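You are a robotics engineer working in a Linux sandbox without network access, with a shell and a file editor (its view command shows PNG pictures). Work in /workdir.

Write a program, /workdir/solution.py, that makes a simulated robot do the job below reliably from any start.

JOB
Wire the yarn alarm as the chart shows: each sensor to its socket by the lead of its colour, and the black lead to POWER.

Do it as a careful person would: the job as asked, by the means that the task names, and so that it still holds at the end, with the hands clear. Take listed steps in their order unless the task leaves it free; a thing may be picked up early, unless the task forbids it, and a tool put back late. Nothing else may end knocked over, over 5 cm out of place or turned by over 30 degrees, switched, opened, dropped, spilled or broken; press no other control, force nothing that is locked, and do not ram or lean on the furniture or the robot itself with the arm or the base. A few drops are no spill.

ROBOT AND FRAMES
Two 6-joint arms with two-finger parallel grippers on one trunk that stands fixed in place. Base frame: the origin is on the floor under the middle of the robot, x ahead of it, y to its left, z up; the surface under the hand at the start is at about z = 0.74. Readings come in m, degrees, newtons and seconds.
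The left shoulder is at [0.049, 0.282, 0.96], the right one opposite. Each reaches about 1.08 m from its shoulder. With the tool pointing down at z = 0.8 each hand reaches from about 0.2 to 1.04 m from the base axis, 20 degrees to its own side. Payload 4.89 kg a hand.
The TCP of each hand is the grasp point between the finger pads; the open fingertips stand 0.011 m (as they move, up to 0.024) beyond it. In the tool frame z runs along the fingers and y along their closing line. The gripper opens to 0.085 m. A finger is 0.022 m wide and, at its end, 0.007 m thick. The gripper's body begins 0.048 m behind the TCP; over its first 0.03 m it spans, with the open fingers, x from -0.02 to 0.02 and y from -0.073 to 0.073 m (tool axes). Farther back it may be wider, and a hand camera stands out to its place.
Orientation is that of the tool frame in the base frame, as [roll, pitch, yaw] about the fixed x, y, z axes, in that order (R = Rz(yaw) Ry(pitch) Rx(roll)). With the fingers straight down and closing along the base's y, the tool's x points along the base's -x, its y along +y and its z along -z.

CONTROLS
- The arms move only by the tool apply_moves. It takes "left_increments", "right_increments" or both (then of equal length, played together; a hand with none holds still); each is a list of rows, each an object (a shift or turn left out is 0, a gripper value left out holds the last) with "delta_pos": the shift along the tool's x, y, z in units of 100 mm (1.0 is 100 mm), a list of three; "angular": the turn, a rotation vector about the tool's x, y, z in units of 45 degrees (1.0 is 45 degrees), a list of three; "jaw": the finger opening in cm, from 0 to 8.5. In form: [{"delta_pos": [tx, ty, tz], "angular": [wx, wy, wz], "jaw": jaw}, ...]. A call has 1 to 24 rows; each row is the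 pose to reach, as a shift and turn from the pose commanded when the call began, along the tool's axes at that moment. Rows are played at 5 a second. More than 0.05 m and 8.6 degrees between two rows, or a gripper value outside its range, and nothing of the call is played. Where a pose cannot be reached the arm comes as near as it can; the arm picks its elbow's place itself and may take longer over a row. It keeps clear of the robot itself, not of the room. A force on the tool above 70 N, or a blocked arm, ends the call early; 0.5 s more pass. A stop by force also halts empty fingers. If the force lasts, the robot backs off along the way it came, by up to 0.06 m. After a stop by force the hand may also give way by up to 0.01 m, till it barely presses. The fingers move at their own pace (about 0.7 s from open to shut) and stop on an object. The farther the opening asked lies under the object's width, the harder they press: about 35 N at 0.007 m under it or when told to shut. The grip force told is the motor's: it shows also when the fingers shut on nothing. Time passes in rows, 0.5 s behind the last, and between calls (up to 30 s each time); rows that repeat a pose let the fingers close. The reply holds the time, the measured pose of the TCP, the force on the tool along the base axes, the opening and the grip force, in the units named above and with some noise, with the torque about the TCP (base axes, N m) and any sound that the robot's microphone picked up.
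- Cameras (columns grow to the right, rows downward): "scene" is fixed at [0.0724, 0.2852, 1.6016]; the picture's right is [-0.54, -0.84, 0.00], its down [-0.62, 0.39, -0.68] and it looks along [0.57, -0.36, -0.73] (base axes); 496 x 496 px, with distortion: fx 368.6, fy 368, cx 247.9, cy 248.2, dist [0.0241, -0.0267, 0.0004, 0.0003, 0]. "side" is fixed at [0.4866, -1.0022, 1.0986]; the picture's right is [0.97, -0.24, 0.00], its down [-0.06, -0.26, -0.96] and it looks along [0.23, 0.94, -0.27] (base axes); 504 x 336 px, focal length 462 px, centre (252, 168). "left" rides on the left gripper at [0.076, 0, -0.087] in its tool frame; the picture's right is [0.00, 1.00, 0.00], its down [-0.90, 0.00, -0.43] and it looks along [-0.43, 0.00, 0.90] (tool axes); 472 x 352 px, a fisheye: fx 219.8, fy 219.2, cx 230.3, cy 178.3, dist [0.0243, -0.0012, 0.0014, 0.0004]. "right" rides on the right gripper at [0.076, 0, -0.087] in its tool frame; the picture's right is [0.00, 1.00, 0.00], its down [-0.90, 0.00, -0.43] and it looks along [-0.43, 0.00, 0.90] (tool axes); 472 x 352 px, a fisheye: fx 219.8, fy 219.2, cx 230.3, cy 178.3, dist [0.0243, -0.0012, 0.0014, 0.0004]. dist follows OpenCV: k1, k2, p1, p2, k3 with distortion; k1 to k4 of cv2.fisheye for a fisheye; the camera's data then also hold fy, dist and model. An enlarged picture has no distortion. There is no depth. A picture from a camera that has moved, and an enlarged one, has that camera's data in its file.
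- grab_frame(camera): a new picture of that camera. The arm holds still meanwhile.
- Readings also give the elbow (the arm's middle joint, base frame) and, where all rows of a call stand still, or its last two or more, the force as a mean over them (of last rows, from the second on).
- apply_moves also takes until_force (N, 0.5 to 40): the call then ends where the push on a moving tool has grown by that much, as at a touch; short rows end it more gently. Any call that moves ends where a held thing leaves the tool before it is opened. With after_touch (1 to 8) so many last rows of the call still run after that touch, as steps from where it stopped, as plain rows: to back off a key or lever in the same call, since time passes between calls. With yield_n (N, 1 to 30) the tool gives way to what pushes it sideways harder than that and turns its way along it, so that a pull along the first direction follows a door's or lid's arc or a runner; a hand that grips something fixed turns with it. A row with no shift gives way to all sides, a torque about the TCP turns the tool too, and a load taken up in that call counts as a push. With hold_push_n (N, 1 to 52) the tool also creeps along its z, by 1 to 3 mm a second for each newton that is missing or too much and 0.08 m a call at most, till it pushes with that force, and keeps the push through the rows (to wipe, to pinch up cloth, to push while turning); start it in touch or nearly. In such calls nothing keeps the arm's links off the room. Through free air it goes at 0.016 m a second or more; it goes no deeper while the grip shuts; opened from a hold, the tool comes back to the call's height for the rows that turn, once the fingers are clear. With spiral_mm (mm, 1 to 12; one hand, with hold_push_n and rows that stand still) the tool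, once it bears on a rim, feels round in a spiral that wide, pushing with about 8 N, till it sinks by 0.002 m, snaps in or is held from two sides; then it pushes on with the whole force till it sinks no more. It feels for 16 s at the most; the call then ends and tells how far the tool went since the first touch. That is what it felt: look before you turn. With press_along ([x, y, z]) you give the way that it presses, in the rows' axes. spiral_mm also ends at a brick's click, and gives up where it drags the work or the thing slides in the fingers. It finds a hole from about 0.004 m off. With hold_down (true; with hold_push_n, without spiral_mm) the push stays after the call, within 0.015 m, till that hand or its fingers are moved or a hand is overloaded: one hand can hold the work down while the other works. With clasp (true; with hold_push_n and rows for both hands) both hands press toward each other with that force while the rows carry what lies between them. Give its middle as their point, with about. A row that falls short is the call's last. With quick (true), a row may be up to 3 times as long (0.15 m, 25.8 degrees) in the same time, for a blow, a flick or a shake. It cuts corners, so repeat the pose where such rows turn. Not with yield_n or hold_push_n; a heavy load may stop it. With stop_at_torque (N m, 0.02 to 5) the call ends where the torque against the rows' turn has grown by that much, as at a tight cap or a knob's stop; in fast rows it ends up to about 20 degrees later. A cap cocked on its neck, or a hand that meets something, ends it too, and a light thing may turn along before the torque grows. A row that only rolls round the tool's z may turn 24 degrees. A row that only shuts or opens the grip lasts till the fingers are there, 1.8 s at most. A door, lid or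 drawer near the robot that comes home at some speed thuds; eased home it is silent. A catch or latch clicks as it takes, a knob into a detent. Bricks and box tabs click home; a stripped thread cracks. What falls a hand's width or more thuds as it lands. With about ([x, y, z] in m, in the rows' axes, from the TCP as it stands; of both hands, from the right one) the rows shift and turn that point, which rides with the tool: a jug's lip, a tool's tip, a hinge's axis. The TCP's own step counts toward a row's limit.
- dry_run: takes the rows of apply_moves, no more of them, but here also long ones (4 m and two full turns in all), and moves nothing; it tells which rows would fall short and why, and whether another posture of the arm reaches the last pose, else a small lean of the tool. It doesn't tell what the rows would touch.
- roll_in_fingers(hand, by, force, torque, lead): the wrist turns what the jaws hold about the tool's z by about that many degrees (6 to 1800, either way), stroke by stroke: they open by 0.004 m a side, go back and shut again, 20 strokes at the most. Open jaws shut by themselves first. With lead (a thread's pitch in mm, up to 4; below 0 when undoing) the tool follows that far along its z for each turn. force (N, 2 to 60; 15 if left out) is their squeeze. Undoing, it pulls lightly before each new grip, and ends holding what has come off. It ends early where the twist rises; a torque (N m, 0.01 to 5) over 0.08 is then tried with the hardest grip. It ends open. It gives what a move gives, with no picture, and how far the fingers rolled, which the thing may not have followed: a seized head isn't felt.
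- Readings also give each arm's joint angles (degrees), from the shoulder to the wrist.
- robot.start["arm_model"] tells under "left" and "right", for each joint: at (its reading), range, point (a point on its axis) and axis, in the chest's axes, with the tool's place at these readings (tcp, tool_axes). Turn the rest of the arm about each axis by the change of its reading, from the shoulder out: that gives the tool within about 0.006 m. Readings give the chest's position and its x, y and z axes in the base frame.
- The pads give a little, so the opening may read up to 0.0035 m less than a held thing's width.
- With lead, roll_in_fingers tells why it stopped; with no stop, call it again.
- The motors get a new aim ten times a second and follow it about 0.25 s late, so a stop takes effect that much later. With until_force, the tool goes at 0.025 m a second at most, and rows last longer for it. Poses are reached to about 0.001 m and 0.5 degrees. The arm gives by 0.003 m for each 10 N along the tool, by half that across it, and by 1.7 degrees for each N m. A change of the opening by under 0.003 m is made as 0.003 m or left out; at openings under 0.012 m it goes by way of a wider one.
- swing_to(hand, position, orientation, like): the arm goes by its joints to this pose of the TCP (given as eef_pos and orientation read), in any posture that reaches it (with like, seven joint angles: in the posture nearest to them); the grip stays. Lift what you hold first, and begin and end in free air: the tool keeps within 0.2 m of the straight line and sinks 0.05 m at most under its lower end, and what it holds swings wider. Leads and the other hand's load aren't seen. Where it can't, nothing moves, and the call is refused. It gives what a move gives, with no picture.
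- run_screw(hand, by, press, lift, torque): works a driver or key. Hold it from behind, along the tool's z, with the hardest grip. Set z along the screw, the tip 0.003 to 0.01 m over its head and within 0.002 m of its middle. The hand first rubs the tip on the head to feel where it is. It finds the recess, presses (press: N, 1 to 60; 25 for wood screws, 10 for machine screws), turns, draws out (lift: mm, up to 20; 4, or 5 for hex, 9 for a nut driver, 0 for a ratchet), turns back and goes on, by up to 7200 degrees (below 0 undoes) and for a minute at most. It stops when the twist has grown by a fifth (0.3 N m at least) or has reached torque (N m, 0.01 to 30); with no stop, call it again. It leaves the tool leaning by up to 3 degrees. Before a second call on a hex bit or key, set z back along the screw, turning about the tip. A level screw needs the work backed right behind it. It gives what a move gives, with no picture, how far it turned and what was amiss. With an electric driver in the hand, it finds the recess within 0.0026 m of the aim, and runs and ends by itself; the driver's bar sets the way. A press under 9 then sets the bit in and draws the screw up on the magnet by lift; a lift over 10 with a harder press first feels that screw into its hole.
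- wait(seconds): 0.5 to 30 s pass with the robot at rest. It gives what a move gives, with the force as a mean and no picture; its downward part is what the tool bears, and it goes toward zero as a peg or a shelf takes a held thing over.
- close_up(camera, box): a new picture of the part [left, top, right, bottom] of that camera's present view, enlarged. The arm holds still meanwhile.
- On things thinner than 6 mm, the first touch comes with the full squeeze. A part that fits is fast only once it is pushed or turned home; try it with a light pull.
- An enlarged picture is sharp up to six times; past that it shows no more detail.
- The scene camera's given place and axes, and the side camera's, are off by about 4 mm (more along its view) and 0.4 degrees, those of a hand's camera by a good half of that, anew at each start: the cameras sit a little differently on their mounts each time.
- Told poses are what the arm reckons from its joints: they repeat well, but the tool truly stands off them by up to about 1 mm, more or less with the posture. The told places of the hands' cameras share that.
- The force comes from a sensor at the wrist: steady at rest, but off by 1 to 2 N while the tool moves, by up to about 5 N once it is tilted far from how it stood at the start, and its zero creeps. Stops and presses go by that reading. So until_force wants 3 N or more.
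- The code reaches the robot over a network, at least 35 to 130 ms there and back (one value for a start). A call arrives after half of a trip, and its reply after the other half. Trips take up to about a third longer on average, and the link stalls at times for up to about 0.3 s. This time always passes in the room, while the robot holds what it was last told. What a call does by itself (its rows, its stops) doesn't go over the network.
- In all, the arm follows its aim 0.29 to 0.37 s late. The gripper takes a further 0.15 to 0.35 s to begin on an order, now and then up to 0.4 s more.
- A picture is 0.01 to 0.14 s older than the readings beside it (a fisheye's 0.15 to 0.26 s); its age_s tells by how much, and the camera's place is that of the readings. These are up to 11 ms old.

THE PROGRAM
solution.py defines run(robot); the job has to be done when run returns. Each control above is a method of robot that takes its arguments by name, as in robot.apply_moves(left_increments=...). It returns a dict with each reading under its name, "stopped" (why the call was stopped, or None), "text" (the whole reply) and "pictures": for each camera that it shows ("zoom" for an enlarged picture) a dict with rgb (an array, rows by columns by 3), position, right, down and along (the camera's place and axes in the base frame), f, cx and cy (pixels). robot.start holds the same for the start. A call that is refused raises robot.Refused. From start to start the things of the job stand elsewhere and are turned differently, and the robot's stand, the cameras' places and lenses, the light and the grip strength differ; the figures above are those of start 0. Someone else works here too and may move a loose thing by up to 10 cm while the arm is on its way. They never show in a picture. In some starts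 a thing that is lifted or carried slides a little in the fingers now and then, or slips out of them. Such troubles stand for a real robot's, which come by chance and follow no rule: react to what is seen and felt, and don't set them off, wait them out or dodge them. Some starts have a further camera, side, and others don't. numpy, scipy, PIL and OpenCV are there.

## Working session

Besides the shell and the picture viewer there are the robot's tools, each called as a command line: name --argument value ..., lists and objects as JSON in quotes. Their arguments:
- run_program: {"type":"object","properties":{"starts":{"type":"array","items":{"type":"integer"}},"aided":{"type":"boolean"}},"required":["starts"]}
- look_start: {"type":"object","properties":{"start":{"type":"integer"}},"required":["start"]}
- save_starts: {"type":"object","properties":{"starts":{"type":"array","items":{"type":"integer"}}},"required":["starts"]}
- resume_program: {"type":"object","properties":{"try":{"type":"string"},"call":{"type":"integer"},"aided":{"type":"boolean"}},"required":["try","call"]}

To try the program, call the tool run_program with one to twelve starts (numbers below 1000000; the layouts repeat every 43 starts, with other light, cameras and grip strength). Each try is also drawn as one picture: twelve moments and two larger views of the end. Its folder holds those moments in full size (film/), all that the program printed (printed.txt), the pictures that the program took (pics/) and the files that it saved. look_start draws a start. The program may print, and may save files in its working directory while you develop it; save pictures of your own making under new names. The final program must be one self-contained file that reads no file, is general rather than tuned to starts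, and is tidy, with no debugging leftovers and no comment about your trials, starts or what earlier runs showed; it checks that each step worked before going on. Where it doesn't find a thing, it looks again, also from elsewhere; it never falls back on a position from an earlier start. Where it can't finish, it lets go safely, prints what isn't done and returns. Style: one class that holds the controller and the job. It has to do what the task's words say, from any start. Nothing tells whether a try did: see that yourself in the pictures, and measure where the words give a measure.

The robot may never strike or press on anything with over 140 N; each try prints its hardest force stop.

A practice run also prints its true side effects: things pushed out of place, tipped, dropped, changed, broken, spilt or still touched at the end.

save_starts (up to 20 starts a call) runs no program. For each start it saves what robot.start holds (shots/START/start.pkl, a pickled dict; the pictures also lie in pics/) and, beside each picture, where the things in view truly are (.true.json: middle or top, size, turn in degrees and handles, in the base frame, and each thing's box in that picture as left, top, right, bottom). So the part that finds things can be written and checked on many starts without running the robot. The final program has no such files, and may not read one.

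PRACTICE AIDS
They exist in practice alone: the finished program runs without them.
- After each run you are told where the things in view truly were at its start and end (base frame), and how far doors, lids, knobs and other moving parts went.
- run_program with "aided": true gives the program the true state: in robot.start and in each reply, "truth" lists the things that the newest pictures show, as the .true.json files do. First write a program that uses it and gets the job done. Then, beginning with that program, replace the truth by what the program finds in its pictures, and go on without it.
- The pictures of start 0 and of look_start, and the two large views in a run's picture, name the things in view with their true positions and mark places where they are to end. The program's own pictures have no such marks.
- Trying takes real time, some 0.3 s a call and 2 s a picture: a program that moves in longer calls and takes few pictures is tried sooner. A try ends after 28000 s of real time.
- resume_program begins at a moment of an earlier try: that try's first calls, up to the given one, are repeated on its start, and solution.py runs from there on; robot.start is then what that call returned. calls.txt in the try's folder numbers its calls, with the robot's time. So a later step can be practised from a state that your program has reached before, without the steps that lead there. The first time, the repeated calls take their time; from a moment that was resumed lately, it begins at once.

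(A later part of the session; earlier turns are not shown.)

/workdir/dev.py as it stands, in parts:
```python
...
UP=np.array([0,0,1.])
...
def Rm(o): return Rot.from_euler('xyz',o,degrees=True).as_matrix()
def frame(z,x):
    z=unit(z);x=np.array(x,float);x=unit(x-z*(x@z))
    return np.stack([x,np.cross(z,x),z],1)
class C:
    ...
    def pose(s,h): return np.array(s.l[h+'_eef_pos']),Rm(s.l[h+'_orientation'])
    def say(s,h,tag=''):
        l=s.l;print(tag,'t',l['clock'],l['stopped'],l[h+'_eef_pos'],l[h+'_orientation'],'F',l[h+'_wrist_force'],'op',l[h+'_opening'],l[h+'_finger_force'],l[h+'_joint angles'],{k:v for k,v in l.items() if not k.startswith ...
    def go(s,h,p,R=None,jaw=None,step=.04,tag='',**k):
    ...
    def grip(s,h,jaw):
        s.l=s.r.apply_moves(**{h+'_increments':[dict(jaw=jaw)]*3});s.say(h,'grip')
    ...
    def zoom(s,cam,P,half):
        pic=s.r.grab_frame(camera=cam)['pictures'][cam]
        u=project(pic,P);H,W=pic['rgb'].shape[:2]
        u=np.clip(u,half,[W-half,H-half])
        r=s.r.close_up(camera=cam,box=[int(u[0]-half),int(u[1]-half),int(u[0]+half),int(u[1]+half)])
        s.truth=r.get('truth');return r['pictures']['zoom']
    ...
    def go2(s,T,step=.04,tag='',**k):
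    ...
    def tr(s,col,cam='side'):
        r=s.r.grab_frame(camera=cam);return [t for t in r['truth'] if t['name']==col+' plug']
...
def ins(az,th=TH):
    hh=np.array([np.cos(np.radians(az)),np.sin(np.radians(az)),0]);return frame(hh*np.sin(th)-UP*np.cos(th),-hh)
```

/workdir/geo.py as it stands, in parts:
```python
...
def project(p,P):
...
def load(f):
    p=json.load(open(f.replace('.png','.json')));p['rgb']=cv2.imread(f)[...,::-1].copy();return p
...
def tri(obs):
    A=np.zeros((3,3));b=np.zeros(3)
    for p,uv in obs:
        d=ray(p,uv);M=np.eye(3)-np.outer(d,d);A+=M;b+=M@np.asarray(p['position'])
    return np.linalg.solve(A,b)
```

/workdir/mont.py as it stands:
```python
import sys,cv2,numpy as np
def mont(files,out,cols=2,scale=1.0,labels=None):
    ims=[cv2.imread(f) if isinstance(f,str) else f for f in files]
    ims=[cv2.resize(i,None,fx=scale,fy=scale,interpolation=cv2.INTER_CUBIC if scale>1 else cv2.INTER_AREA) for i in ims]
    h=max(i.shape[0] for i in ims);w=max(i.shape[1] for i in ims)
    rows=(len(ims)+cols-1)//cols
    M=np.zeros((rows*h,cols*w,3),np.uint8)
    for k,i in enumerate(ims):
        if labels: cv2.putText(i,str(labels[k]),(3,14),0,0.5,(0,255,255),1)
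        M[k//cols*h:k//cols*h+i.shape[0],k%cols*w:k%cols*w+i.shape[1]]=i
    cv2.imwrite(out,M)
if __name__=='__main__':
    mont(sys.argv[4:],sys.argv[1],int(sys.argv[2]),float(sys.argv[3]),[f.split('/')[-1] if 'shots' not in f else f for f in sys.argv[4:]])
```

View /workdir/v/a.png

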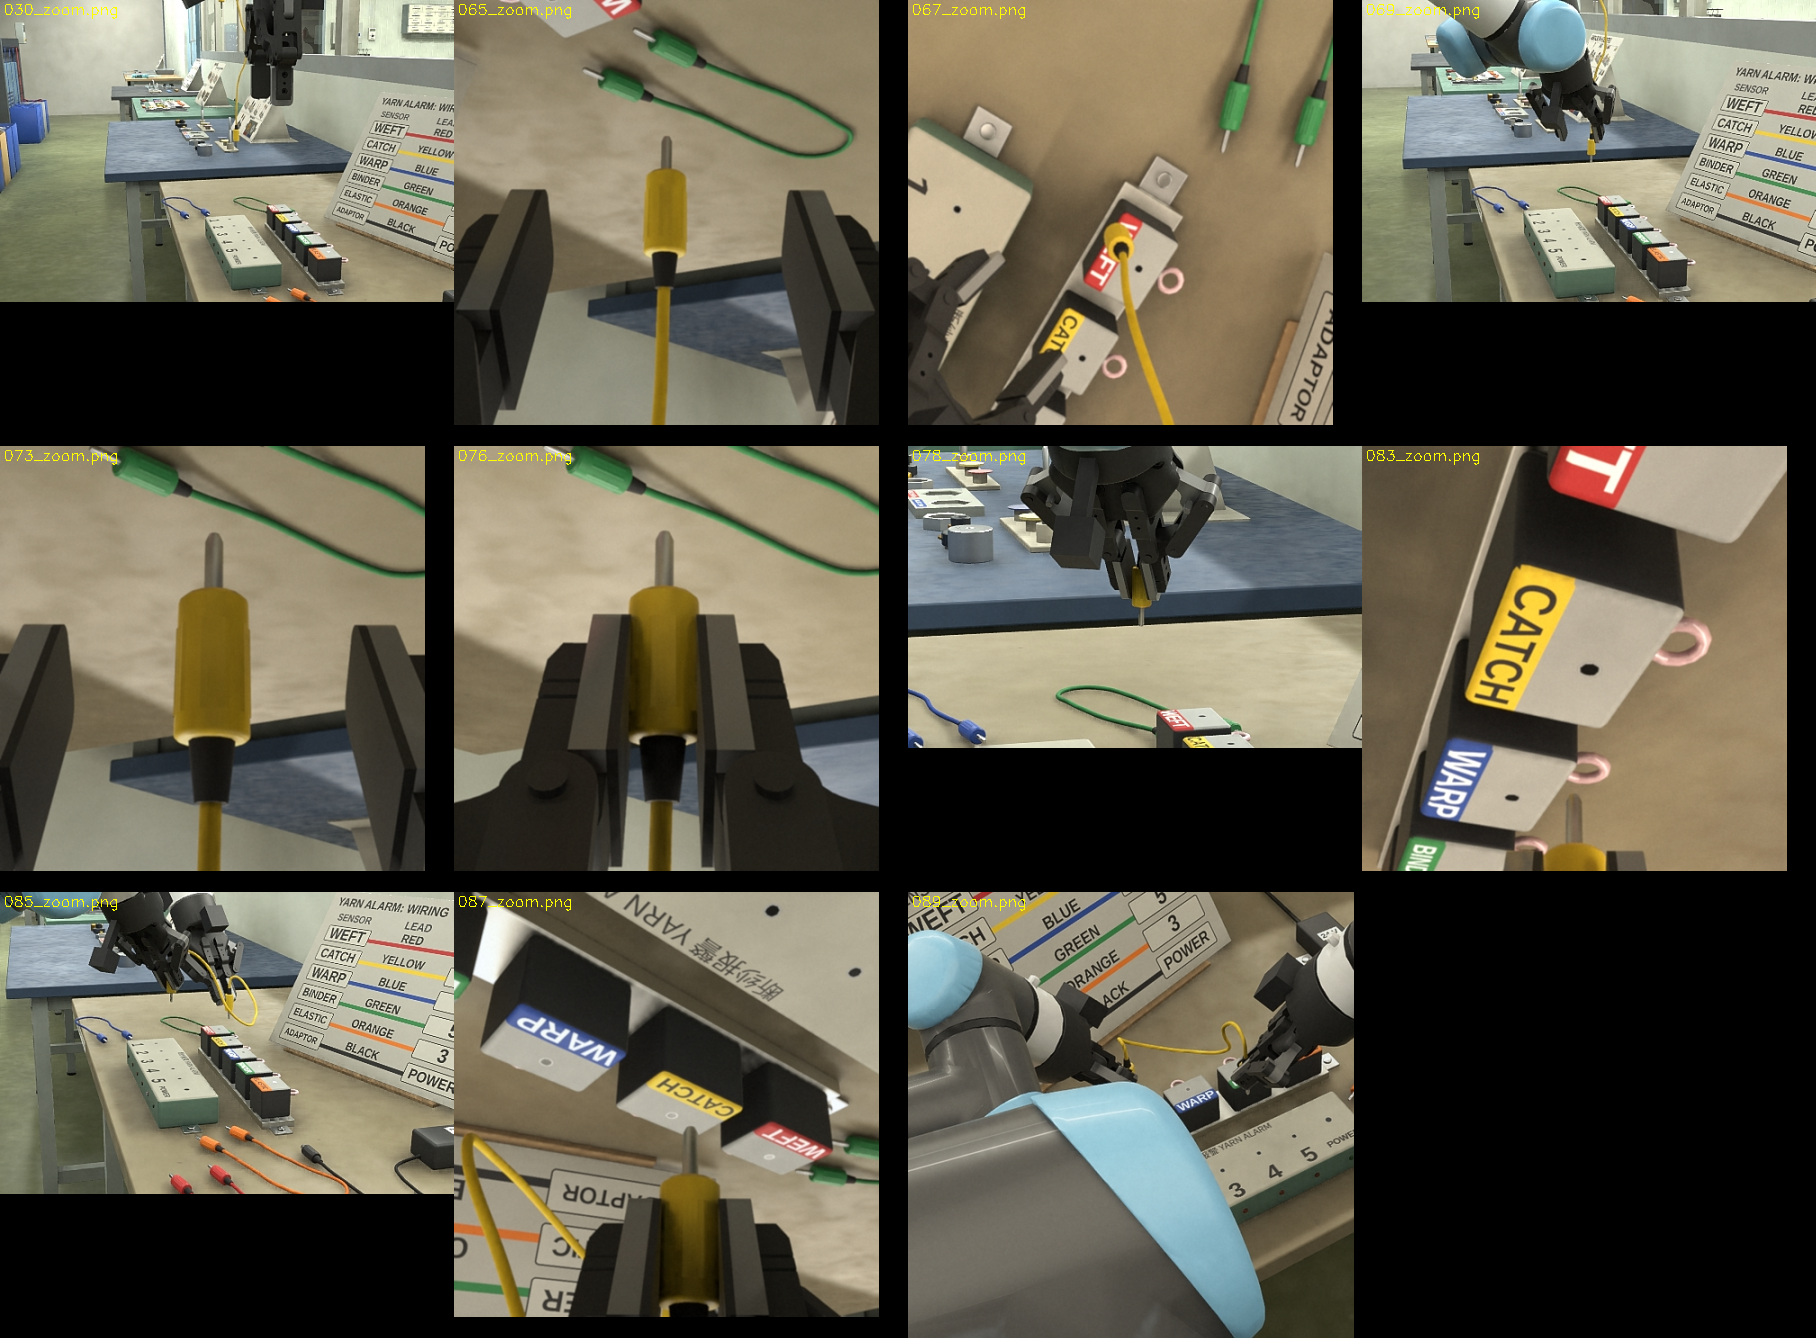

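```bash
cd /workdir; python3 - <<'E'
from geo import *
np.set_printoptions(precision=4,suppress=True)
L=lambda n:load(f'runs/005_start0/pics/{n}.png')
def m(x,y): return np.array([x%454.0,y%446.0])/.9
a,b,c=L('083_zoom'),L('087_zoom'),L('067_zoom')
print(tri([(a,m(1589,669)),(b,m(672,1115))]),tri([(a,m(1589,669)),(c,m(1082,358))]))
print(tri([(a,m(1512,798)),(b,m(546,1062))]),tri([(c,m(1138,268)),(b,m(770,1157))]))
print(tri([(c,m(957,209)),(b,m(854,972))]))
E
```

```text
[0.7912 0.0181 0.7909] [0.793  0.0152 0.7883]
[ 0.7921 -0.0498  0.7904] [0.7909 0.0849 0.7923]
[0.6888 0.0464 0.7506]
```

```bash
cd /workdir; cat >> dev.py <<'E'
def insert(c,h,S,m,R,push=15,pic=True):
    a=R.T@-UP
    c.go(h,S+UP*.030-R@m,R)
    if pic: c.zoom(h,S+UP*.01,40)
    c.go(h,S+UP*.015-R@m,R,until_force=3,step=.002,tag='touch')
    if pic: c.zoom(h,S+UP*.01,40)
    c.l=c.r.apply_moves(**{h+'_increments':[{}]*3},hold_push_n=push,spiral_mm=4,press_along=list(a));c.say(h,'spiral')
    p,Rr=c.pose(h);print('mid above top',(p+Rr@m-S)*1000)
    if pic: c.zoom(h,S+UP*.01,40)
    c.grip(h,2.4)
    c.go(h,p-Rr[:,2]*.06,Rr)
E
cat > solution.py <<'E'
import sys;sys.path.insert(0,'/workdir')
from dev import *
def run(robot):
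    c=C(robot)
    c.l=robot.wait(seconds=.5)
    m1=np.array([-0.0058,0,0.0276]);m2=np.array([0.0028,0,0.0209])
    S=np.array([.7915,.017,.79]);B=np.array([.6796,.0596,.78])
    RL=ins(-70);RR=ins(40)
    insert(c,'left',S,m1,RL)
    print(c.tr('yellow'))
    c.go('left',[.66,.35,1.0],RL)
    c.zoom('side',S,70)
    c.go('right',B+UP*.08-RR@m2,RR)
    c.zoom('side',S,70)
    insert(c,'right',B,m2,RR)
    c.go('right',[.55,-.15,.95],RR)
    print(c.tr('yellow'))
    c.zoom('side',S,70);c.zoom('scene',S,50)
E
```

```text
(no output)
```

resume_program --try "runs/005_start0" --call 73 --aided true

```text
start 0: the program ran to its end; ended at 75 s after 36 calls; force stops 0; side effects: none; picture: runs/006_start0/film.png
truly, at the start (base frame, m): red lead middle [0.678, -0.447, 0.743]; red plug middle [0.628, -0.349, 0.746], turned -171.0 degrees; red plug middle [0.674, -0.337, 0.746], turned 38.0 degrees; yellow lead middle [0.772, 0.394, 0.744]; yellow plug middle [0.746, 0.288, 0.747], turned -134.0 degrees; yellow plug middle [0.795, 0.286, 0.747], turned -20.0 degrees; blue lead middle [0.611, 0.335, 0.743]; blue plug middle [0.61, 0.226, 0.746], turned -174.0 degrees; blue plug middle [0.657, 0.236, 0.746], turned 20.0 degrees; green lead middle [0.784, 0.296, 0.743]; green plug middle [0.798, 0.187, 0.746], turned 26.0 degrees; green plug middle [0.843, 0.203, 0.746], turned 47.0 degrees; orange lead middle [0.752, -0.344, 0.743]; orange plug middle [0.684, -0.258, 0.746], turned -161.0 degrees; orange plug middle [0.727, -0.238, 0.746], turned -174.0 degrees; power lead middle [0.842, -0.413, 0.742]
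truly, at the end (base frame, m): red lead middle [0.678, -0.447, 0.743]; red plug middle [0.628, -0.349, 0.746], turned -171.0 degrees; red plug middle [0.674, -0.337, 0.746], turned 38.0 degrees; yellow lead middle [0.747, -0.001, 0.812]; yellow plug middle [0.679, 0.06, 0.795], turned 39.0 degrees; yellow plug middle [0.791, 0.018, 0.805], turned 115.0 degrees; blue lead middle [0.611, 0.335, 0.743]; blue plug middle [0.61, 0.226, 0.746], turned -174.0 degrees; blue plug middle [0.657, 0.236, 0.746], turned 20.0 degrees; green lead middle [0.784, 0.295, 0.743]; green plug middle [0.798, 0.187, 0.747], turned 32.0 degrees; green plug middle [0.843, 0.203, 0.746], turned -178.0 degrees; orange lead middle [0.752, -0.344, 0.743]; orange plug middle [0.684, -0.258, 0.746], turned -161.0 degrees; orange plug middle [0.727, -0.238, 0.746], turned -174.0 degrees; power lead middle [0.842, -0.413, 0.742]
e [0.7845, 0.0372, 0.8235] [179.6, 37.3, 109.6] F [0.2, 0.3, 0.1] op 0.0237 0.1 [9.2, 48.5, 0.0, 83.3, 152.2, 58.2, -55.1] {}
 err [-0.3  0.1 -0.3] t 58.7 None [0.7716, 0.0714, 0.8709] [179.6, 37.3, 109.6] F [0.5, -0.3, -0.6] op 0.0237 0.0 [6.6, 41.5, 0.0, 87.6, 148.1, 57.2, -58.1] {}
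[{'name': 'yellow plug', 'centre': [0.68, -0.061, 0.901], 'size': [0.013, 0.013, 0.05], 'yaw': 39.0, 'tilt': 2, 'foot_top_z': [0.875, 0.926]}, {'name': 'yellow plug', 'centre': [0.791, 0.018, 0.805], 'size': [0.013, 0.013, 0.05], 'yaw': 115.0, 'tilt': 0, 'foot_top_z': [0.78, 0.83]}]
 err [ 0.4 -0.4  1. ] t 61.4 None [0.6604, 0.3496, 1.001] [-179.9, 35.0, 110.1] F [0.4, 0.4, -0.2] op 0.0237 0.1 [-20.1, 12.2, 0.0, 104.5, 116.6, 55.0, -90.1] {}
 err [-0.5  0.1 -0.8] t 63.0 None [0.6717, 0.0535, 0.8779] [-179.6, 34.9, -139.6] F [0.9, 0.0, 1.1] op 0.0127 35.1 [25.1, 37.6, 0.0, 97.2, 168.8, 81.7, -12.6] {}
 err [ 0.  -0.1  1.1] t 64.3 None [0.6722, 0.0533, 0.8298] [179.7, 35.3, -140.5] F [1.5, 0.4, 1.4] op 0.0127 34.0 [25.0, 42.5, 0.0, 97.9, 174.7, 81.4, -12.0] {}
touch err [-0.3  0.4  6. ] t 66.7 stopped in row 8 (right hand): the force on the tool changed by as much as was asked; the commanded pose now lies on the row's line, as far along as the tool got [0.6719, 0.0538, 0.8197] [179.9, 34.8, -139.9] F [1.6, 0.7, 2.7] op 0.0127 35.2 [25.0, 43.5, 0.0, 97.6, 174.9, 81.4, -12.5] {}
spiral t 70.0 stopped in row 3 (right hand): it sank and bears again, or is held from two sides; the commanded pose is now the measured one [0.6716, 0.0535, 0.8131] [179.7, 35.3, -139.9] F [0.7, 0.3, 2.7] op 0.0127 34.9 [24.9, 44.3, 0.0, 98.0, 176.6, 80.9, -12.5] {'the right tool went since the first touch': [-0.0002, -0.0004, -0.0054]}
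mid above top [-0.5805  0.2909 14.425 ]
grip t 71.7 None [0.6716, 0.0535, 0.8131] [179.7, 35.3, -139.9] F [1.0, 0.0, 2.1] op 0.0244 0.1 [24.9, 44.3, 0.0, 98.0, 176.6, 81.0, -12.5] {}
 err [ 0.  -0.1 -0.4] t 72.8 None [0.6453, 0.0308, 0.8617] [179.7, 35.4, -139.9] F [1.0, 0.0, 1.5] op 0.0244 0.1 [24.0, 36.0, 0.0, 104.2, 174.4, 80.4, -13.3] {}
 err [0.3 0.3 0.6] t 74.7 None [0.5503, -0.1497, 0.9506] [-179.9, 35.1, -139.7] F [1.1, 1.0, 1.1] op 0.0244 0.2 [6.8, 6.3, 0.0, 130.2, 166.9, 71.6, -28.4] {}
[{'name': 'yellow plug', 'centre': [0.679, 0.06, 0.795], 'size': [0.013, 0.013, 0.05], 'yaw': 39.0, 'tilt': 1, 'foot_top_z': [0.77, 0.82]}, {'name': 'yellow plug', 'centre': [0.791, 0.018, 0.805], 'size': [0.013, 0.013, 0.05], 'yaw': 115.0, 'tilt': 0, 'foot_top_z': [0.78, 0.83]}]
```

```bash
cd /workdir; head -5 runs/006_start0/printed.txt; python3 mont.py v/a.png 4 0.9 $(ls runs/006_start0/pics/*zoom.png | tail -10)
```

```text
 err [ 0.  -0.1 -0.1] t 50.2 None [0.7845, 0.0362, 0.8392] [179.7, 35.1, 109.9] F [0.4, 0.2, 0.0] op 0.0127 34.3 [9.8, 46.9, 0.0, 82.1, 148.5, 60.2, -54.9] {}
touch err [0.1 0.2 8.6] t 52.3 stopped in row 6 (left hand): the force on the tool changed by as much as was asked; the commanded pose now lies on the row's line, as far along as the tool got [0.7846, 0.0365, 0.8329] [179.7, 35.1, 109.9] F [0.4, 0.4, -0.2] op 0.0127 34.8 [9.8, 47.5, 0.0, 82.2, 149.1, 60.2, -54.9] {}
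spiral t 55.7 stopped in row 3 (left hand): it sank and bears again, or is held from two sides; the commanded pose is now the measured one [0.7845, 0.0372, 0.8235] [179.6, 37.3, 109.6] F [0.1, 0.3, 1.2] op 0.0127 34.7 [9.2, 48.5, 0.0, 83.3, 152.2, 58.2, -55.1] {'the left tool went since the first touch': [-0.0002, 0.0006, -0.0093]}
mid above top [ 0.3396  0.1624 15.0602]
grip t 57.6 None [0.7845, 0.0372, 0.8235] [179.6, 37.3, 109.6] F [0.2, 0.3, 0.1] op 0.0237 0.1 [9.2, 48.5, 0.0, 83.3, 152.2, 58.2, -55.1] {}
```

View /workdir/v/a.png

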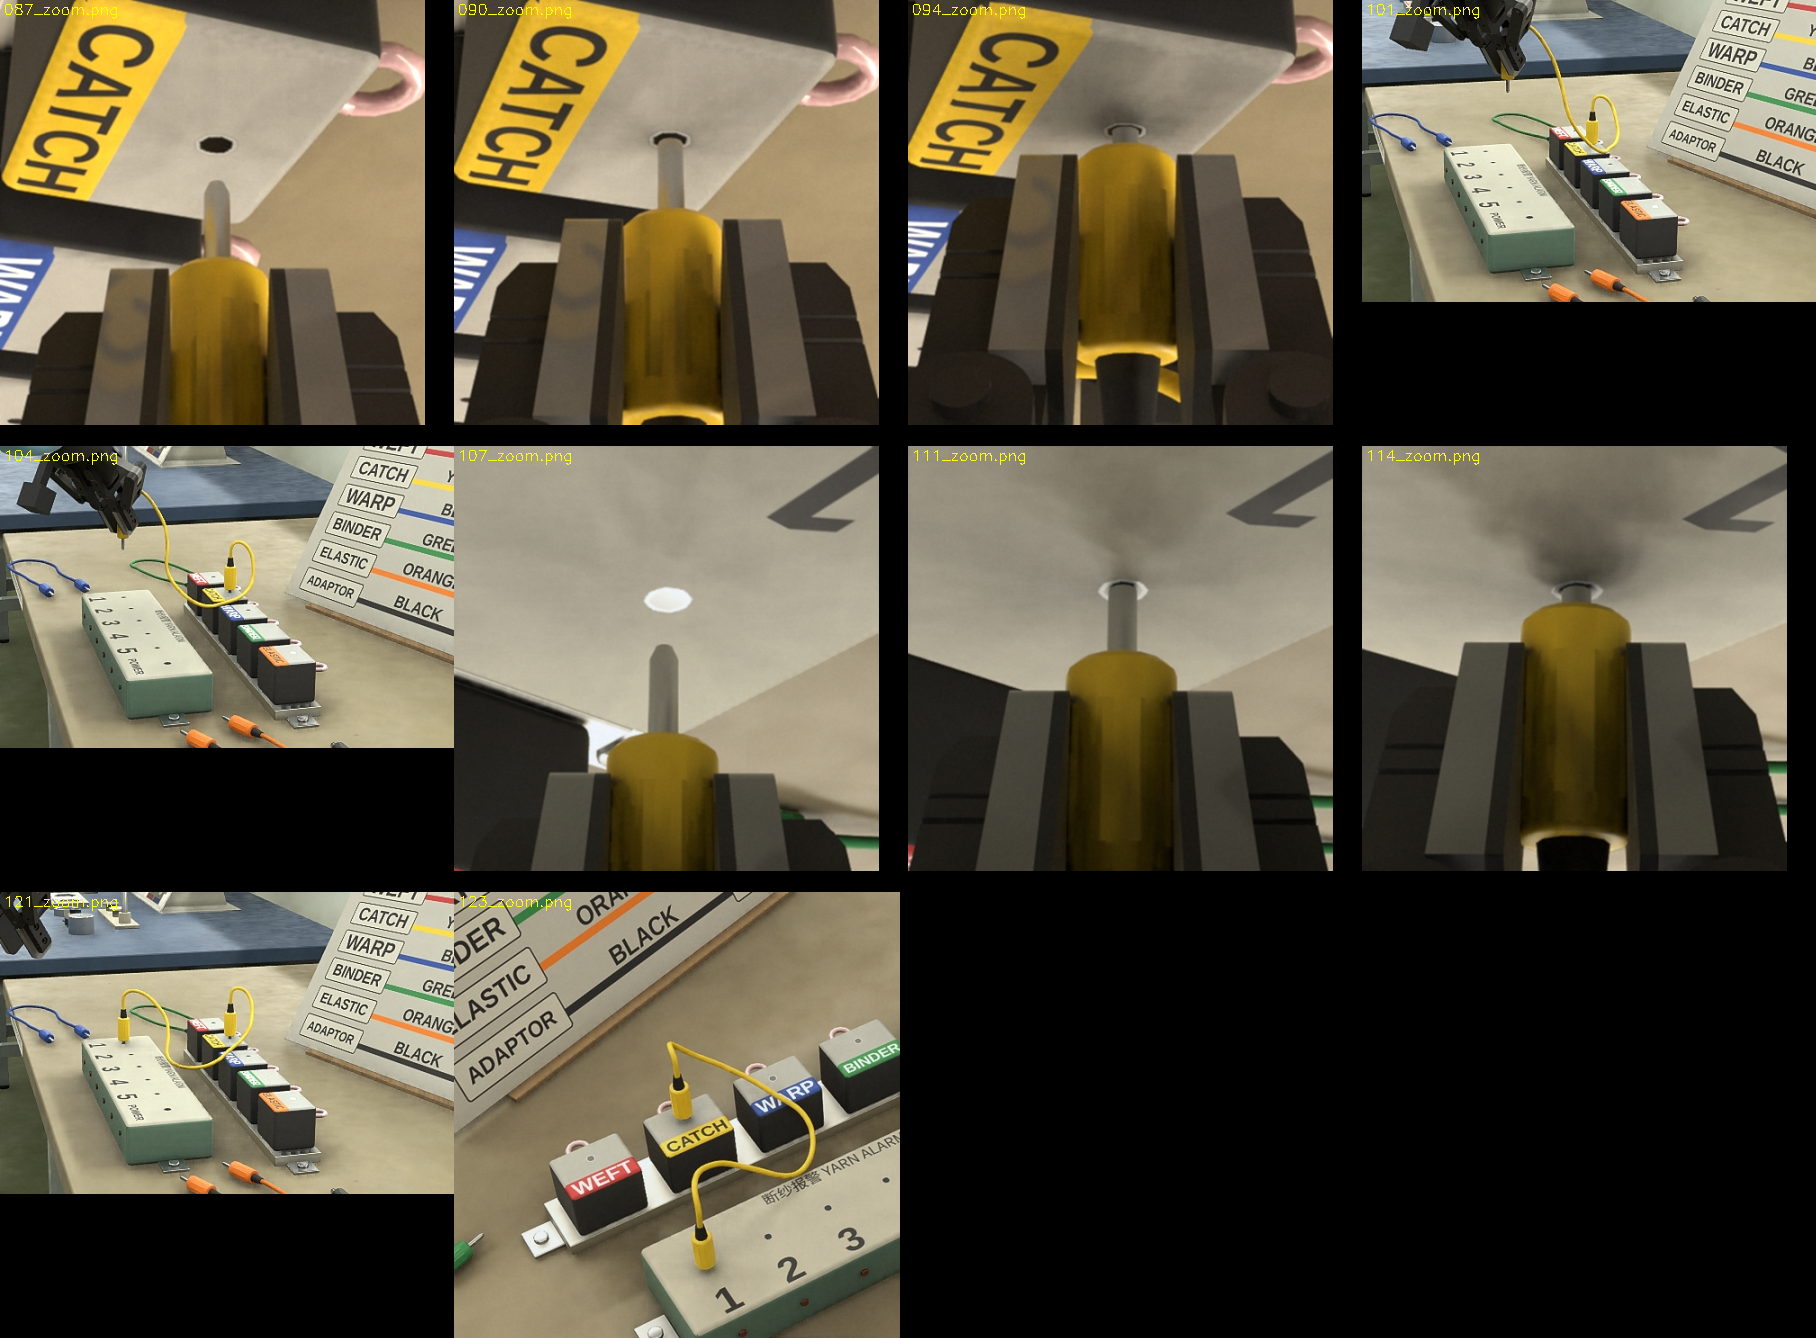

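```bash
cd /workdir; sed -n 74,86p runs/006_start0/calls.txt
cat > solution.py <<'E'
import sys;sys.path.insert(0,'/workdir')
from dev import *
def run(robot):
    c=C(robot)
    c.l=robot.wait(seconds=.5)
    m1=np.array([-0.0058,0,0.0276]);m2=np.array([0.0028,0,0.0209])
    S=np.array([.7912,.0178,.79]);B=np.array([.6792,.0598,.78])
    RL=ins(-70);RR=ins(40)
    def step(h,dz,m,S):
        p,R=c.pose(h);d=R.T@np.array([0,0,dz])*10
        c.l=robot.apply_moves(**{h+'_increments':[dict(delta_pos=list(d))]*3})
        p,R=c.pose(h);l=c.l
        print('%.1f'%((p+R@m-S)[2]*1000),l[h+'_wrist_force'],l[h+'_orientation'],l[h+'_opening'],l['stopped'],{k:v for k,v in l.items() if not k.startswith(('left','right','chest','truth','pict','text','clock','stopped','arm_m'))})
    for h,T,m,R in (('left',S,m1,RL),('right',B,m2,RR)):
        c.go(h,T+UP*.06-R@m,R)
        c.go(h,T+UP*.028-R@m,R)
        for i in range(16):
            step(h,-.002,m,T)
            if c.l[h+'_wrist_force'][2]>33:break
        c.zoom(h,T+UP*.01,40);print(c.tr('yellow'))
        if h=='left':
            for i in range(9):
                step(h,.002,m,T)
            c.zoom(h,T+UP*.01,40);print(c.tr('yellow'))
            p,R=c.pose(h);c.go(h,p-UP*.025,until_force=30,step=.003);c.l=robot.wait(seconds=.5);c.say(h);print(c.tr('yellow'))
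        p,R=c.pose(h);c.grip(h,2.4);c.go(h,p-R[:,2]*.06);c.zoom(h,T+UP*.01,40)
        c.go(h,[.6,.3 if h=='left' else -.2,1.0])
    c.zoom('scene',S,40);print(c.tr('yellow'))
E
```

```text
74 49.3 s wait
75 50.2 s apply_moves
76 50.3 s grab_frame
77 50.4 s close_up
78 52.3 s apply_moves
79 52.3 s grab_frame
80 52.4 s close_up
81 55.7 s apply_moves
82 55.8 s grab_frame
83 55.9 s close_up
84 57.6 s apply_moves
85 58.7 s apply_moves
86 58.8 s grab_frame
```

resume_program --try "runs/005_start0" --call 73 --aided true

```text
start 0: the program ran to its end; ended at 125 s after 71 calls; force stops 0; side effects: none; picture: runs/007_start0/film.png
truly, at the start (base frame, m): red lead middle [0.678, -0.447, 0.743]; red plug middle [0.628, -0.349, 0.746], turned -171.0 degrees; red plug middle [0.674, -0.337, 0.746], turned 38.0 degrees; yellow lead middle [0.772, 0.394, 0.744]; yellow plug middle [0.746, 0.288, 0.747], turned -134.0 degrees; yellow plug middle [0.795, 0.286, 0.747], turned -20.0 degrees; blue lead middle [0.611, 0.335, 0.743]; blue plug middle [0.61, 0.226, 0.746], turned -174.0 degrees; blue plug middle [0.657, 0.236, 0.746], turned 20.0 degrees; green lead middle [0.784, 0.296, 0.743]; green plug middle [0.798, 0.187, 0.746], turned 26.0 degrees; green plug middle [0.843, 0.203, 0.746], turned 47.0 degrees; orange lead middle [0.752, -0.344, 0.743]; orange plug middle [0.684, -0.258, 0.746], turned -161.0 degrees; orange plug middle [0.727, -0.238, 0.746], turned -174.0 degrees; power lead middle [0.842, -0.413, 0.742]
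truly, at the end (base frame, m): red lead middle [0.678, -0.447, 0.743]; red plug middle [0.628, -0.349, 0.746], turned -171.0 degrees; red plug middle [0.674, -0.337, 0.746], turned 38.0 degrees; yellow lead middle [0.751, -0.003, 0.812]; yellow plug middle [0.679, 0.06, 0.791], turned 32.0 degrees; yellow plug middle [0.791, 0.018, 0.801], turned 116.0 degrees; blue lead middle [0.611, 0.335, 0.743]; blue plug middle [0.61, 0.226, 0.746], turned -174.0 degrees; blue plug middle [0.657, 0.236, 0.746], turned 20.0 degrees; green lead middle [0.784, 0.295, 0.743]; green plug middle [0.798, 0.187, 0.747], turned 32.0 degrees; green plug middle [0.843, 0.203, 0.746], turned -178.0 degrees; orange lead middle [0.752, -0.344, 0.743]; orange plug middle [0.684, -0.258, 0.746], turned -161.0 degrees; orange plug middle [0.727, -0.238, 0.746], turned -174.0 degrees; power lead middle [0.842, -0.413, 0.742]
 86.4, 146.0, 59.1, -58.0] {}
 err [0.4 0.1 0. ] t 94.4 None [0.6004, 0.3001, 1.0] [-179.9, 35.2, 110.1] F [0.4, 0.4, 0.0] op 0.0237 0.1 [-17.1, 4.3, 0.0, 114.6, 120.8, 54.9, -86.4] {}
 err [-0.1  0.   0.3] t 96.1 None [0.6717, 0.0536, 0.859] [-179.6, 35.0, -139.6] F [0.7, -0.3, 1.9] op 0.0127 35.2 [25.1, 39.5, 0.0, 97.5, 171.1, 81.7, -12.6] {}
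 err [-0.1  0.   0.2] t 97.0 None [0.6717, 0.0536, 0.8269] [179.5, 35.0, -140.5] F [1.3, 0.3, 1.2] op 0.0127 34.9 [25.0, 42.8, 0.0, 97.8, 174.6, 81.3, -12.0] {}
25.9 [1.6, 0.5, 1.6] [179.5, 35.0, -140.6] 0.0127 None {}
24.0 [0.6, 0.6, 1.3] [179.5, 35.0, -140.6] 0.0127 None {}
22.2 [2.2, 1.1, 3.3] [179.5, 35.3, -140.6] 0.0127 None {}
21.1 [1.8, 1.3, 4.5] [179.5, 35.2, -140.6] 0.0127 None {}
19.8 [3.5, 3.1, 6.3] [179.4, 35.4, -140.6] 0.0127 None {}
17.0 [1.8, 1.4, 5.7] [179.5, 35.2, -140.6] 0.0127 None {}
16.8 [2.7, 2.8, 7.5] [179.5, 35.5, -140.6] 0.0127 None {}
15.9 [0.6, 1.2, 9.2] [179.5, 35.4, -140.6] 0.0127 None {}
15.2 [1.1, 2.4, 12.2] [179.5, 35.7, -140.5] 0.0127 None {}
14.7 [0.9, 2.7, 14.6] [179.5, 35.8, -140.5] 0.0127 None {}
14.1 [-0.7, 0.4, 17.3] [179.6, 35.8, -140.5] 0.0127 None {}
10.3 [1.9, 1.8, 14.3] [179.5, 35.9, -140.5] 0.0127 None {'heard': 'snap'}
10.2 [1.4, 1.6, 17.6] [179.5, 36.0, -140.5] 0.0127 None {}
10.3 [0.7, 1.5, 21.1] [179.6, 36.2, -140.5] 0.0127 None {}
10.2 [0.1, 0.8, 24.8] [179.6, 36.4, -140.4] 0.0127 None {}
10.2 [-0.8, 0.7, 28.3] [179.6, 36.5, -140.4] 0.0127 None {}
[{'name': 'yellow plug', 'centre': [0.679, 0.06, 0.791], 'size': [0.013, 0.013, 0.05], 'yaw': 32.0, 'tilt': 1, 'foot_top_z': [0.766, 0.816]}, {'name': 'yellow plug', 'centre': [0.791, 0.018, 0.801], 'size': [0.013, 0.013, 0.05], 'yaw': 116.0, 'tilt': 0, 'foot_top_z': [0.776, 0.826]}]
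grip t 120.9 None [0.671, 0.0533, 0.8087] [179.7, 36.7, -140.4] F [0.4, 0.1, 1.7] op 0.0237 0.0 [24.9, 45.0, 0.0, 98.7, 179.4, 80.9, -11.9] {}
 err [  1.2   0.8 -13.3] t 122.0 None [0.645, 0.0311, 0.8436] [179.6, 35.1, -140.4] F [1.2, 0.3, 1.9] op 0.0237 0.0 [24.1, 37.9, 0.0, 104.3, 176.2, 80.8, -12.8] {}
 err [ 0.1 -0.1  1.2] t 124.5 None [0.6001, -0.2001, 1.0012] [179.6, 35.2, -140.4] F [1.4, 1.0, 1.5] op 0.0237 0.0 [-0.6, 3.8, 0.0, 122.5, 154.4, 67.9, -34.7] {}
[{'name': 'yellow plug', 'centre': [0.679, 0.06, 0.791], 'size': [0.013, 0.013, 0.05], 'yaw': 32.0, 'tilt': 1, 'foot_top_z': [0.766, 0.816]}, {'name': 'yellow plug', 'centre': [0.791, 0.018, 0.801], 'size': [0.013, 0.013, 0.05], 'yaw': 116.0, 'tilt': 0, 'foot_top_z': [0.776, 0.826]}]
```

```bash
cd /workdir; d=$(ls -d runs/* | tail -1); cut -c1-260 $d/printed.txt | head -48; python3 mont.py v/a.png 3 0.8 $(ls $d/pics/*zoom.png | tail -6)
```

```text
 err [ 0.4 -0.1  0.1] t 50.2 None [0.7846, 0.037, 0.8694] [179.7, 35.1, 109.9] F [0.2, 0.4, -0.3] op 0.0127 34.3 [9.8, 44.4, 0.0, 81.5, 145.4, 60.2, -55.0] {}
 err [-0.4  0.1 -0.1] t 51.2 None [0.7838, 0.0372, 0.8372] [-179.5, 35.0, 110.4] F [0.4, 0.2, 0.2] op 0.0127 34.8 [9.7, 47.0, 0.0, 82.0, 147.9, 59.9, -55.0] {}
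25.7 [0.5, 0.5, 0.2] [-179.5, 35.0, 110.4] 0.0127 None {}
23.6 [0.5, -0.1, 0.5] [-179.5, 35.0, 110.4] 0.0127 None {}
22.4 [2.4, 0.4, 2.4] [-179.7, 35.2, 110.3] 0.0127 None {}
21.4 [1.3, 0.4, 3.4] [-179.6, 35.2, 110.4] 0.0127 None {}
20.5 [1.7, 1.7, 5.3] [-179.7, 35.2, 110.3] 0.0127 None {}
17.6 [1.6, 0.6, 3.3] [-179.6, 35.2, 110.4] 0.0127 None {}
16.9 [0.8, 0.6, 5.9] [-179.6, 35.3, 110.4] 0.0127 None {}
16.0 [0.4, 0.9, 9.5] [-179.6, 35.5, 110.3] 0.0127 None {}
15.5 [-0.1, 1.0, 11.7] [-179.6, 35.6, 110.3] 0.0127 None {}
15.2 [-0.4, 1.0, 13.6] [-179.6, 35.7, 110.2] 0.0127 None {}
10.8 [0.1, 0.8, 10.3] [-179.9, 35.6, 110.0] 0.0127 None {'heard': 'snap'}
10.8 [-0.5, 1.2, 12.8] [-180.0, 35.7, 109.9] 0.0127 None {}
10.7 [-0.8, 0.8, 16.3] [-180.0, 35.9, 109.9] 0.0127 None {}
10.8 [0.5, -0.2, 20.3] [179.8, 36.2, 109.8] 0.0127 None {}
10.5 [0.0, -0.5, 23.4] [179.7, 36.4, 109.7] 0.0127 None {}
9.1 [-0.5, -0.7, 24.4] [179.7, 36.5, 109.6] 0.0127 None {}
[{'name': 'yellow plug', 'centre': [0.68, -0.061, 0.901], 'size': [0.013, 0.013, 0.05], 'yaw': 33.0, 'tilt': 3, 'foot_top_z': [0.876, 0.926]}, {'name': 'yellow plug', 'centre': [0.791, 0.018, 0.801], 'size': [0.013, 0.013, 0.05], 'yaw': 116.0, 'tilt': 0, 'foot
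9.0 [0.0, -0.6, 22.0] [179.7, 36.4, 109.7] 0.0127 None {}
9.1 [0.8, -0.6, 18.2] [179.8, 36.2, 109.8] 0.0127 None {}
9.0 [1.8, -0.9, 14.9] [179.8, 36.0, 109.9] 0.0127 None {}
9.0 [2.7, -1.3, 11.2] [179.9, 35.8, 109.9] 0.0127 None {}
8.9 [3.3, -1.1, 7.7] [179.9, 35.6, 110.0] 0.0127 None {}
9.0 [3.9, -1.4, 3.9] [179.9, 35.4, 110.0] 0.0127 None {}
9.0 [4.7, -1.9, 0.2] [180.0, 35.2, 110.1] 0.0127 None {}
9.0 [5.1, -1.7, -3.0] [-180.0, 35.0, 110.2] 0.0127 None {}
9.0 [4.0, -0.9, -6.4] [-179.8, 34.7, 110.3] 0.0127 None {}
[{'name': 'yellow plug', 'centre': [0.68, -0.061, 0.9], 'size': [0.013, 0.013, 0.05], 'yaw': 33.0, 'tilt': 3, 'foot_top_z': [0.875, 0.926]}, {'name': 'yellow plug', 'centre': [0.791, 0.018, 0.801], 'size': [0.013, 0.013, 0.05], 'yaw': 116.0, 'tilt': 0, 'foot_t
 err [ 0.3  0.  22.4] t 87.4 stopped in row 9 (left hand): the force on the tool changed by as much as was asked; the commanded pose now lies on the row's line, as far along as the tool got [0.7845, 0.037, 0.8158] [-180.0, 35.8, 109.9] F [1.1, 0.1, 2.6] op 0.0
 t 88.5 None [0.7844, 0.0369, 0.8159] [179.9, 35.5, 109.8] F [3.3, -1.7, 2.8] op 0.0127 34.8 [9.7, 49.0, 0.0, 82.4, 150.8, 59.7, -55.2] {}
[{'name': 'yellow plug', 'centre': [0.68, -0.061, 0.901], 'size': [0.013, 0.013, 0.05], 'yaw': 33.0, 'tilt': 3, 'foot_top_z': [0.875, 0.926]}, {'name': 'yellow plug', 'centre': [0.791, 0.018, 0.801], 'size': [0.013, 0.013, 0.05], 'yaw': 116.0, 'tilt': 0, 'foot
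grip t 90.7 None [0.7843, 0.0369, 0.8159] [179.9, 35.5, 109.8] F [0.6, 0.2, 0.3] op 0.0237 0.1 [9.7, 49.0, 0.0, 82.5, 150.9, 59.7, -55.1] {}
 err [-0.6  0.9 -1. ] t 92.0 None [0.7719, 0.0705, 0.8637] [-179.7, 35.1, 110.1] F [0.3, -0.1, 0.0] op 0.0237 0.1 [7.2, 42.1, 0.0, 86.4, 146.0, 59.1, -58.0] {}
 err [0.4 0.1 0. ] t 94.4 None [0.6004, 0.3001, 1.0] [-179.9, 35.2, 110.1] F [0.4, 0.4, 0.0] op 0.0237 0.1 [-17.1, 4.3, 0.0, 114.6, 120.8, 54.9, -86.4] {}
 err [-0.1  0.   0.3] t 96.1 None [0.6717, 0.0536, 0.859] [-179.6, 35.0, -139.6] F [0.7, -0.3, 1.9] op 0.0127 35.2 [25.1, 39.5, 0.0, 97.5, 171.1, 81.7, -12.6] {}
 err [-0.1  0.   0.2] t 97.0 None [0.6717, 0.0536, 0.8269] [179.5, 35.0, -140.5] F [1.3, 0.3, 1.2] op 0.0127 34.9 [25.0, 42.8, 0.0, 97.8, 174.6, 81.3, -12.0] {}
25.9 [1.6, 0.5, 1.6] [179.5, 35.0, -140.6] 0.0127 None {}
24.0 [0.6, 0.6, 1.3] [179.5, 35.0, -140.6] 0.0127 None {}
22.2 [2.2, 1.1, 3.3] [179.5, 35.3, -140.6] 0.0127 None {}
21.1 [1.8, 1.3, 4.5] [179.5, 35.2, -140.6] 0.0127 None {}
19.8 [3.5, 3.1, 6.3] [179.4, 35.4, -140.6] 0.0127 None {}
17.0 [1.8, 1.4, 5.7] [179.5, 35.2, -140.6] 0.0127 None {}
16.8 [2.7, 2.8, 7.5] [179.5, 35.5, -140.6] 0.0127 None {}
15.9 [0.6, 1.2, 9.2] [179.5, 35.4, -140.6] 0.0127 None {}
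15.2 [1.1, 2.4, 12.2] [179.5, 35.7, -140.5] 0.0127 None {}
14.7 [0.9, 2.7, 14.6] [179.5, 35.8, -140.5] 0.0127 None {}
14.1 [-0.7, 0.4, 17.3] [179.6, 35.8, -140.5] 0.0127 None {}
```

View /workdir/v/a.png

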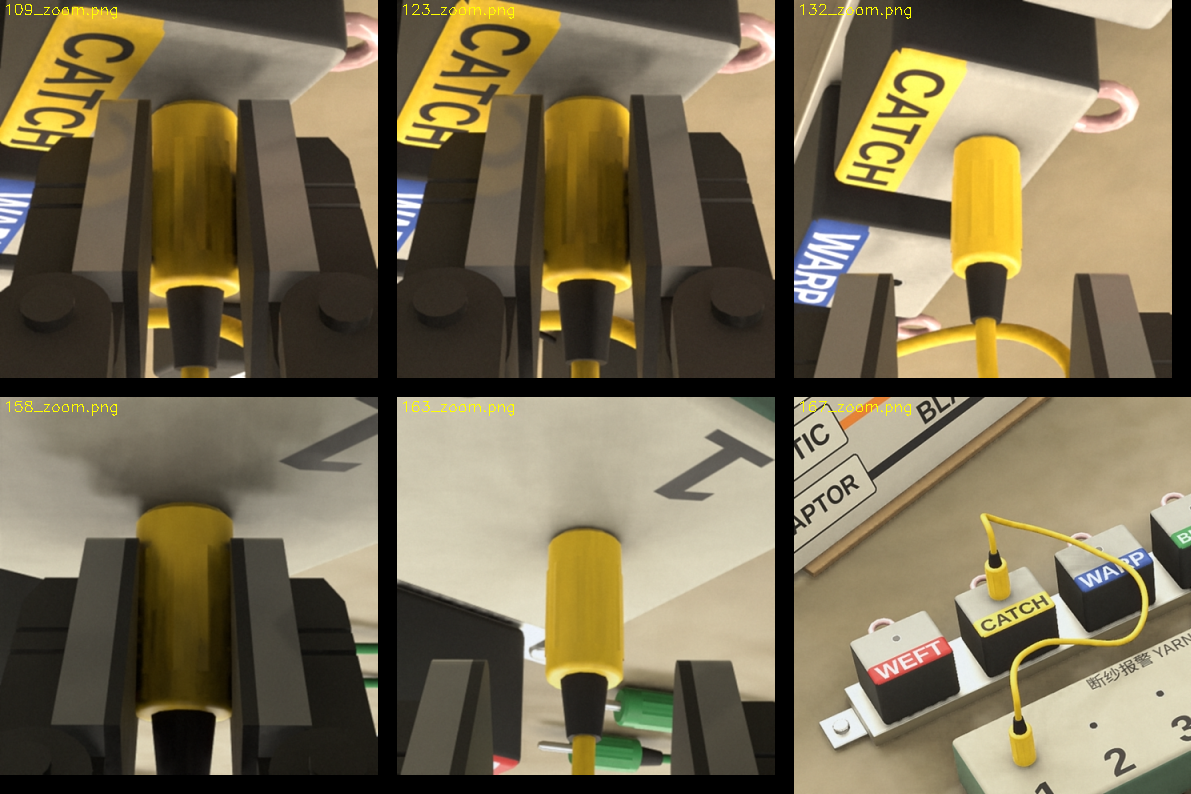

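```bash
cd /workdir
cat > kin.py <<'E'
import numpy as np
from scipy.spatial.transform import Rotation as Rot
UP=np.array([0,0,1.])
def unit(v): v=np.array(v,float);return v/np.linalg.norm(v)
class Arm:
    def __init__(s,start,h):
        m=start['arm_model'][h];P=np.array(m['point'])+start['chest position'];u=np.array(m['axis'][1])
        flat=lambda v:np.linalg.norm(v-u*(v@u))
        s.base=P[0];s.upper=flat(P[3]-P[1]);s.fore=flat(P[4]-P[3]);s.side=(P[5]-P[0])@u
        s.link=abs((P[6]-P[5])@m['axis'][5]);s.tool=abs((np.array(m['tcp'])+start['chest position']-P[5])@m['axis'][6])
    def solve(s,p,z):
        W=p-s.tool*z;d=W-s.base;psi=np.arctan2(d[1],d[0])-np.arcsin(s.side/np.hypot(d[0],d[1]))
        u=np.array([-np.sin(psi),np.cos(psi),0]);n=unit(np.cross(z,u));P4=W-s.link*n-s.side*u
        r=np.linalg.norm(P4-s.base)
        return W,u,n,P4,r
    def spin(s,p,R):
        n=s.solve(p,R[:,2])[2];return np.arctan2(np.cross(-n,R[:,0])@R[:,2],-n@R[:,0])
    def orient(s,p,z,spin):
        n=s.solve(p,z)[2];x=-n*np.cos(spin)+np.cross(z,-n)*np.sin(spin);return np.stack([x,np.cross(z,x),z],1)
E
cat >> dev.py <<'E'
def tool(az,lean):
    hh=np.array([np.cos(np.radians(az)),np.sin(np.radians(az)),0]);t=np.radians(lean)
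    return frame(hh*np.sin(t)-UP*np.cos(t),-hh*np.cos(t)-UP*np.sin(t))
def box_of(pic,pts):
    u=project(pic,pts);lo=np.maximum(u.min(0),0);hi=np.minimum(u.max(0),[471,351]);return [int(lo[0]),int(lo[1]),int(hi[0]),int(hi[1])]
E
cat > solution.py <<'E'
import sys;sys.path.insert(0,'/workdir')
from dev import *
def run(robot):
    c=C(robot);c.say=lambda *a:None;D=[]
    def snap(h,tag,boxes=()):
        r=robot.grab_frame(camera=h);pic=r['pictures'][h];rec=dict(tag=tag,h=h,pose=c.pose(h),op=c.l[h+'_opening'],full=pic,truth=r.get('truth'),z=[])
        for b in boxes:
            if not isinstance(b[0],int): b=box_of(pic,np.array(b))
            rec['z'].append(robot.close_up(camera=h,box=b)['pictures']['zoom'])
        D.append(rec);return pic
    def rect(x0,x1,y0,y1,z): return [[x,y,z] for x in (x0,x1) for y in (y0,y1)]
    T=robot.start['truth'];pw=[t for t in T if t['name']=='power lead'][0];k=np.array(pw['corners']);a=k[np.argmax(k[:,2]+k[:,0]*.1)]
    X,Y=a[0]-.229,a[1]+.30;print('rig about',X,Y)
    park={'left':[.56,.36,1.05],'right':[.56,-.36,1.05]}
    c.go2({'left':(park['left'],tool(0,0)),'right':([.62,-.02,1.02],tool(0,40))})
    snap('right','chart',[[120,60,350,260]])
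    for h,sg in (('right',-1),('left',1)):
        for i,(az,lean,d) in enumerate([(0,0,.33),(0,0,.22),(-55*sg,-5,.26),(55*sg,5,.26),(-25*sg,22,.24)]):
            R=tool(az,lean);look=R@unit([-.25,0,.97]);mid=np.array([X+.056,Y,.785])
            c.go(h,mid-look*d-R@[.076,0,-.087],R)
            snap(h,'rig%d'%i,[rect(X-.05,X+.14,Y-.16,Y+.16,.785)] if i!=1 else [rect(X-.05,X+.14,Y-.16,Y+.02,.785),rect(X-.05,X+.14,Y-.02,Y+.16,.785)])
        R=tool(0,0)
        c.go(h,[X+.11,Y+sg*.31,.98],R)
        snap(h,'zone',[rect(X-.10,X+.12,Y+sg*.14,Y+sg*.46,.745),rect(X+.04,X+.28,Y+sg*.14,Y+sg*.46,.745),[130,160,330,300]])
        c.grip(h,2.8);snap(h,'fing',[[180,170,280,270]])
        c.go(h,park[h],R,jaw=8.5)
    pickle.dump(D,open('data.pkl','wb'))
E
python3 - <<'E'
import pickle,numpy as np
from kin import *;from dev import Rm
st=pickle.load(open('/workdir/shots/0/start.pkl','rb'))
for h,p,o,q in (('left',[0.7958, 0.3061, 0.8647],[179.9, -55.1, -92.6],58.4),('left',[0.7802, 0.2992, 0.9503],[-179.8, 34.9, 107.2],-84.2),('right',[0.7211, 0.0537, 0.9158],[179.9, 34.7, -120.1],-34.8)):
    a=Arm(st,h);print(vars(a),np.degrees(a.spin(np.array(p),Rm(o))),q,a.solve(np.array(p),Rm(o)[:,2])[-1])
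E
```

```text
{'base': array([0.0599, 0.4199, 0.96  ]), 'upper': np.float64(0.424980486601894), 'fore': np.float64(0.39196638699217684), 'side': np.float64(-0.13396566999999998), 'link': np.float64(0.10000909000000001), 'tool': np.float64(0.24203664)} -58.34798194424711 58.4 0.653531502870895
{'base': array([0.0599, 0.4199, 0.96  ]), 'upper': np.float64(0.424980486601894), 'fore': np.float64(0.39196638699217684), 'side': np.float64(-0.13396566999999998), 'link': np.float64(0.10000909000000001), 'tool': np.float64(0.24203664)} 84.23705294969282 -84.2 0.5959816054038243
{'base': array([ 0.0599, -0.4201,  0.96  ]), 'upper': np.float64(0.424984845909943), 'fore': np.float64(0.39196175815197115), 'side': np.float64(0.13394557999999998), 'link': np.float64(0.09996746999999999), 'tool': np.float64(0.24204355)} -34.814822970977524 -34.8 0.5986703908396868
```

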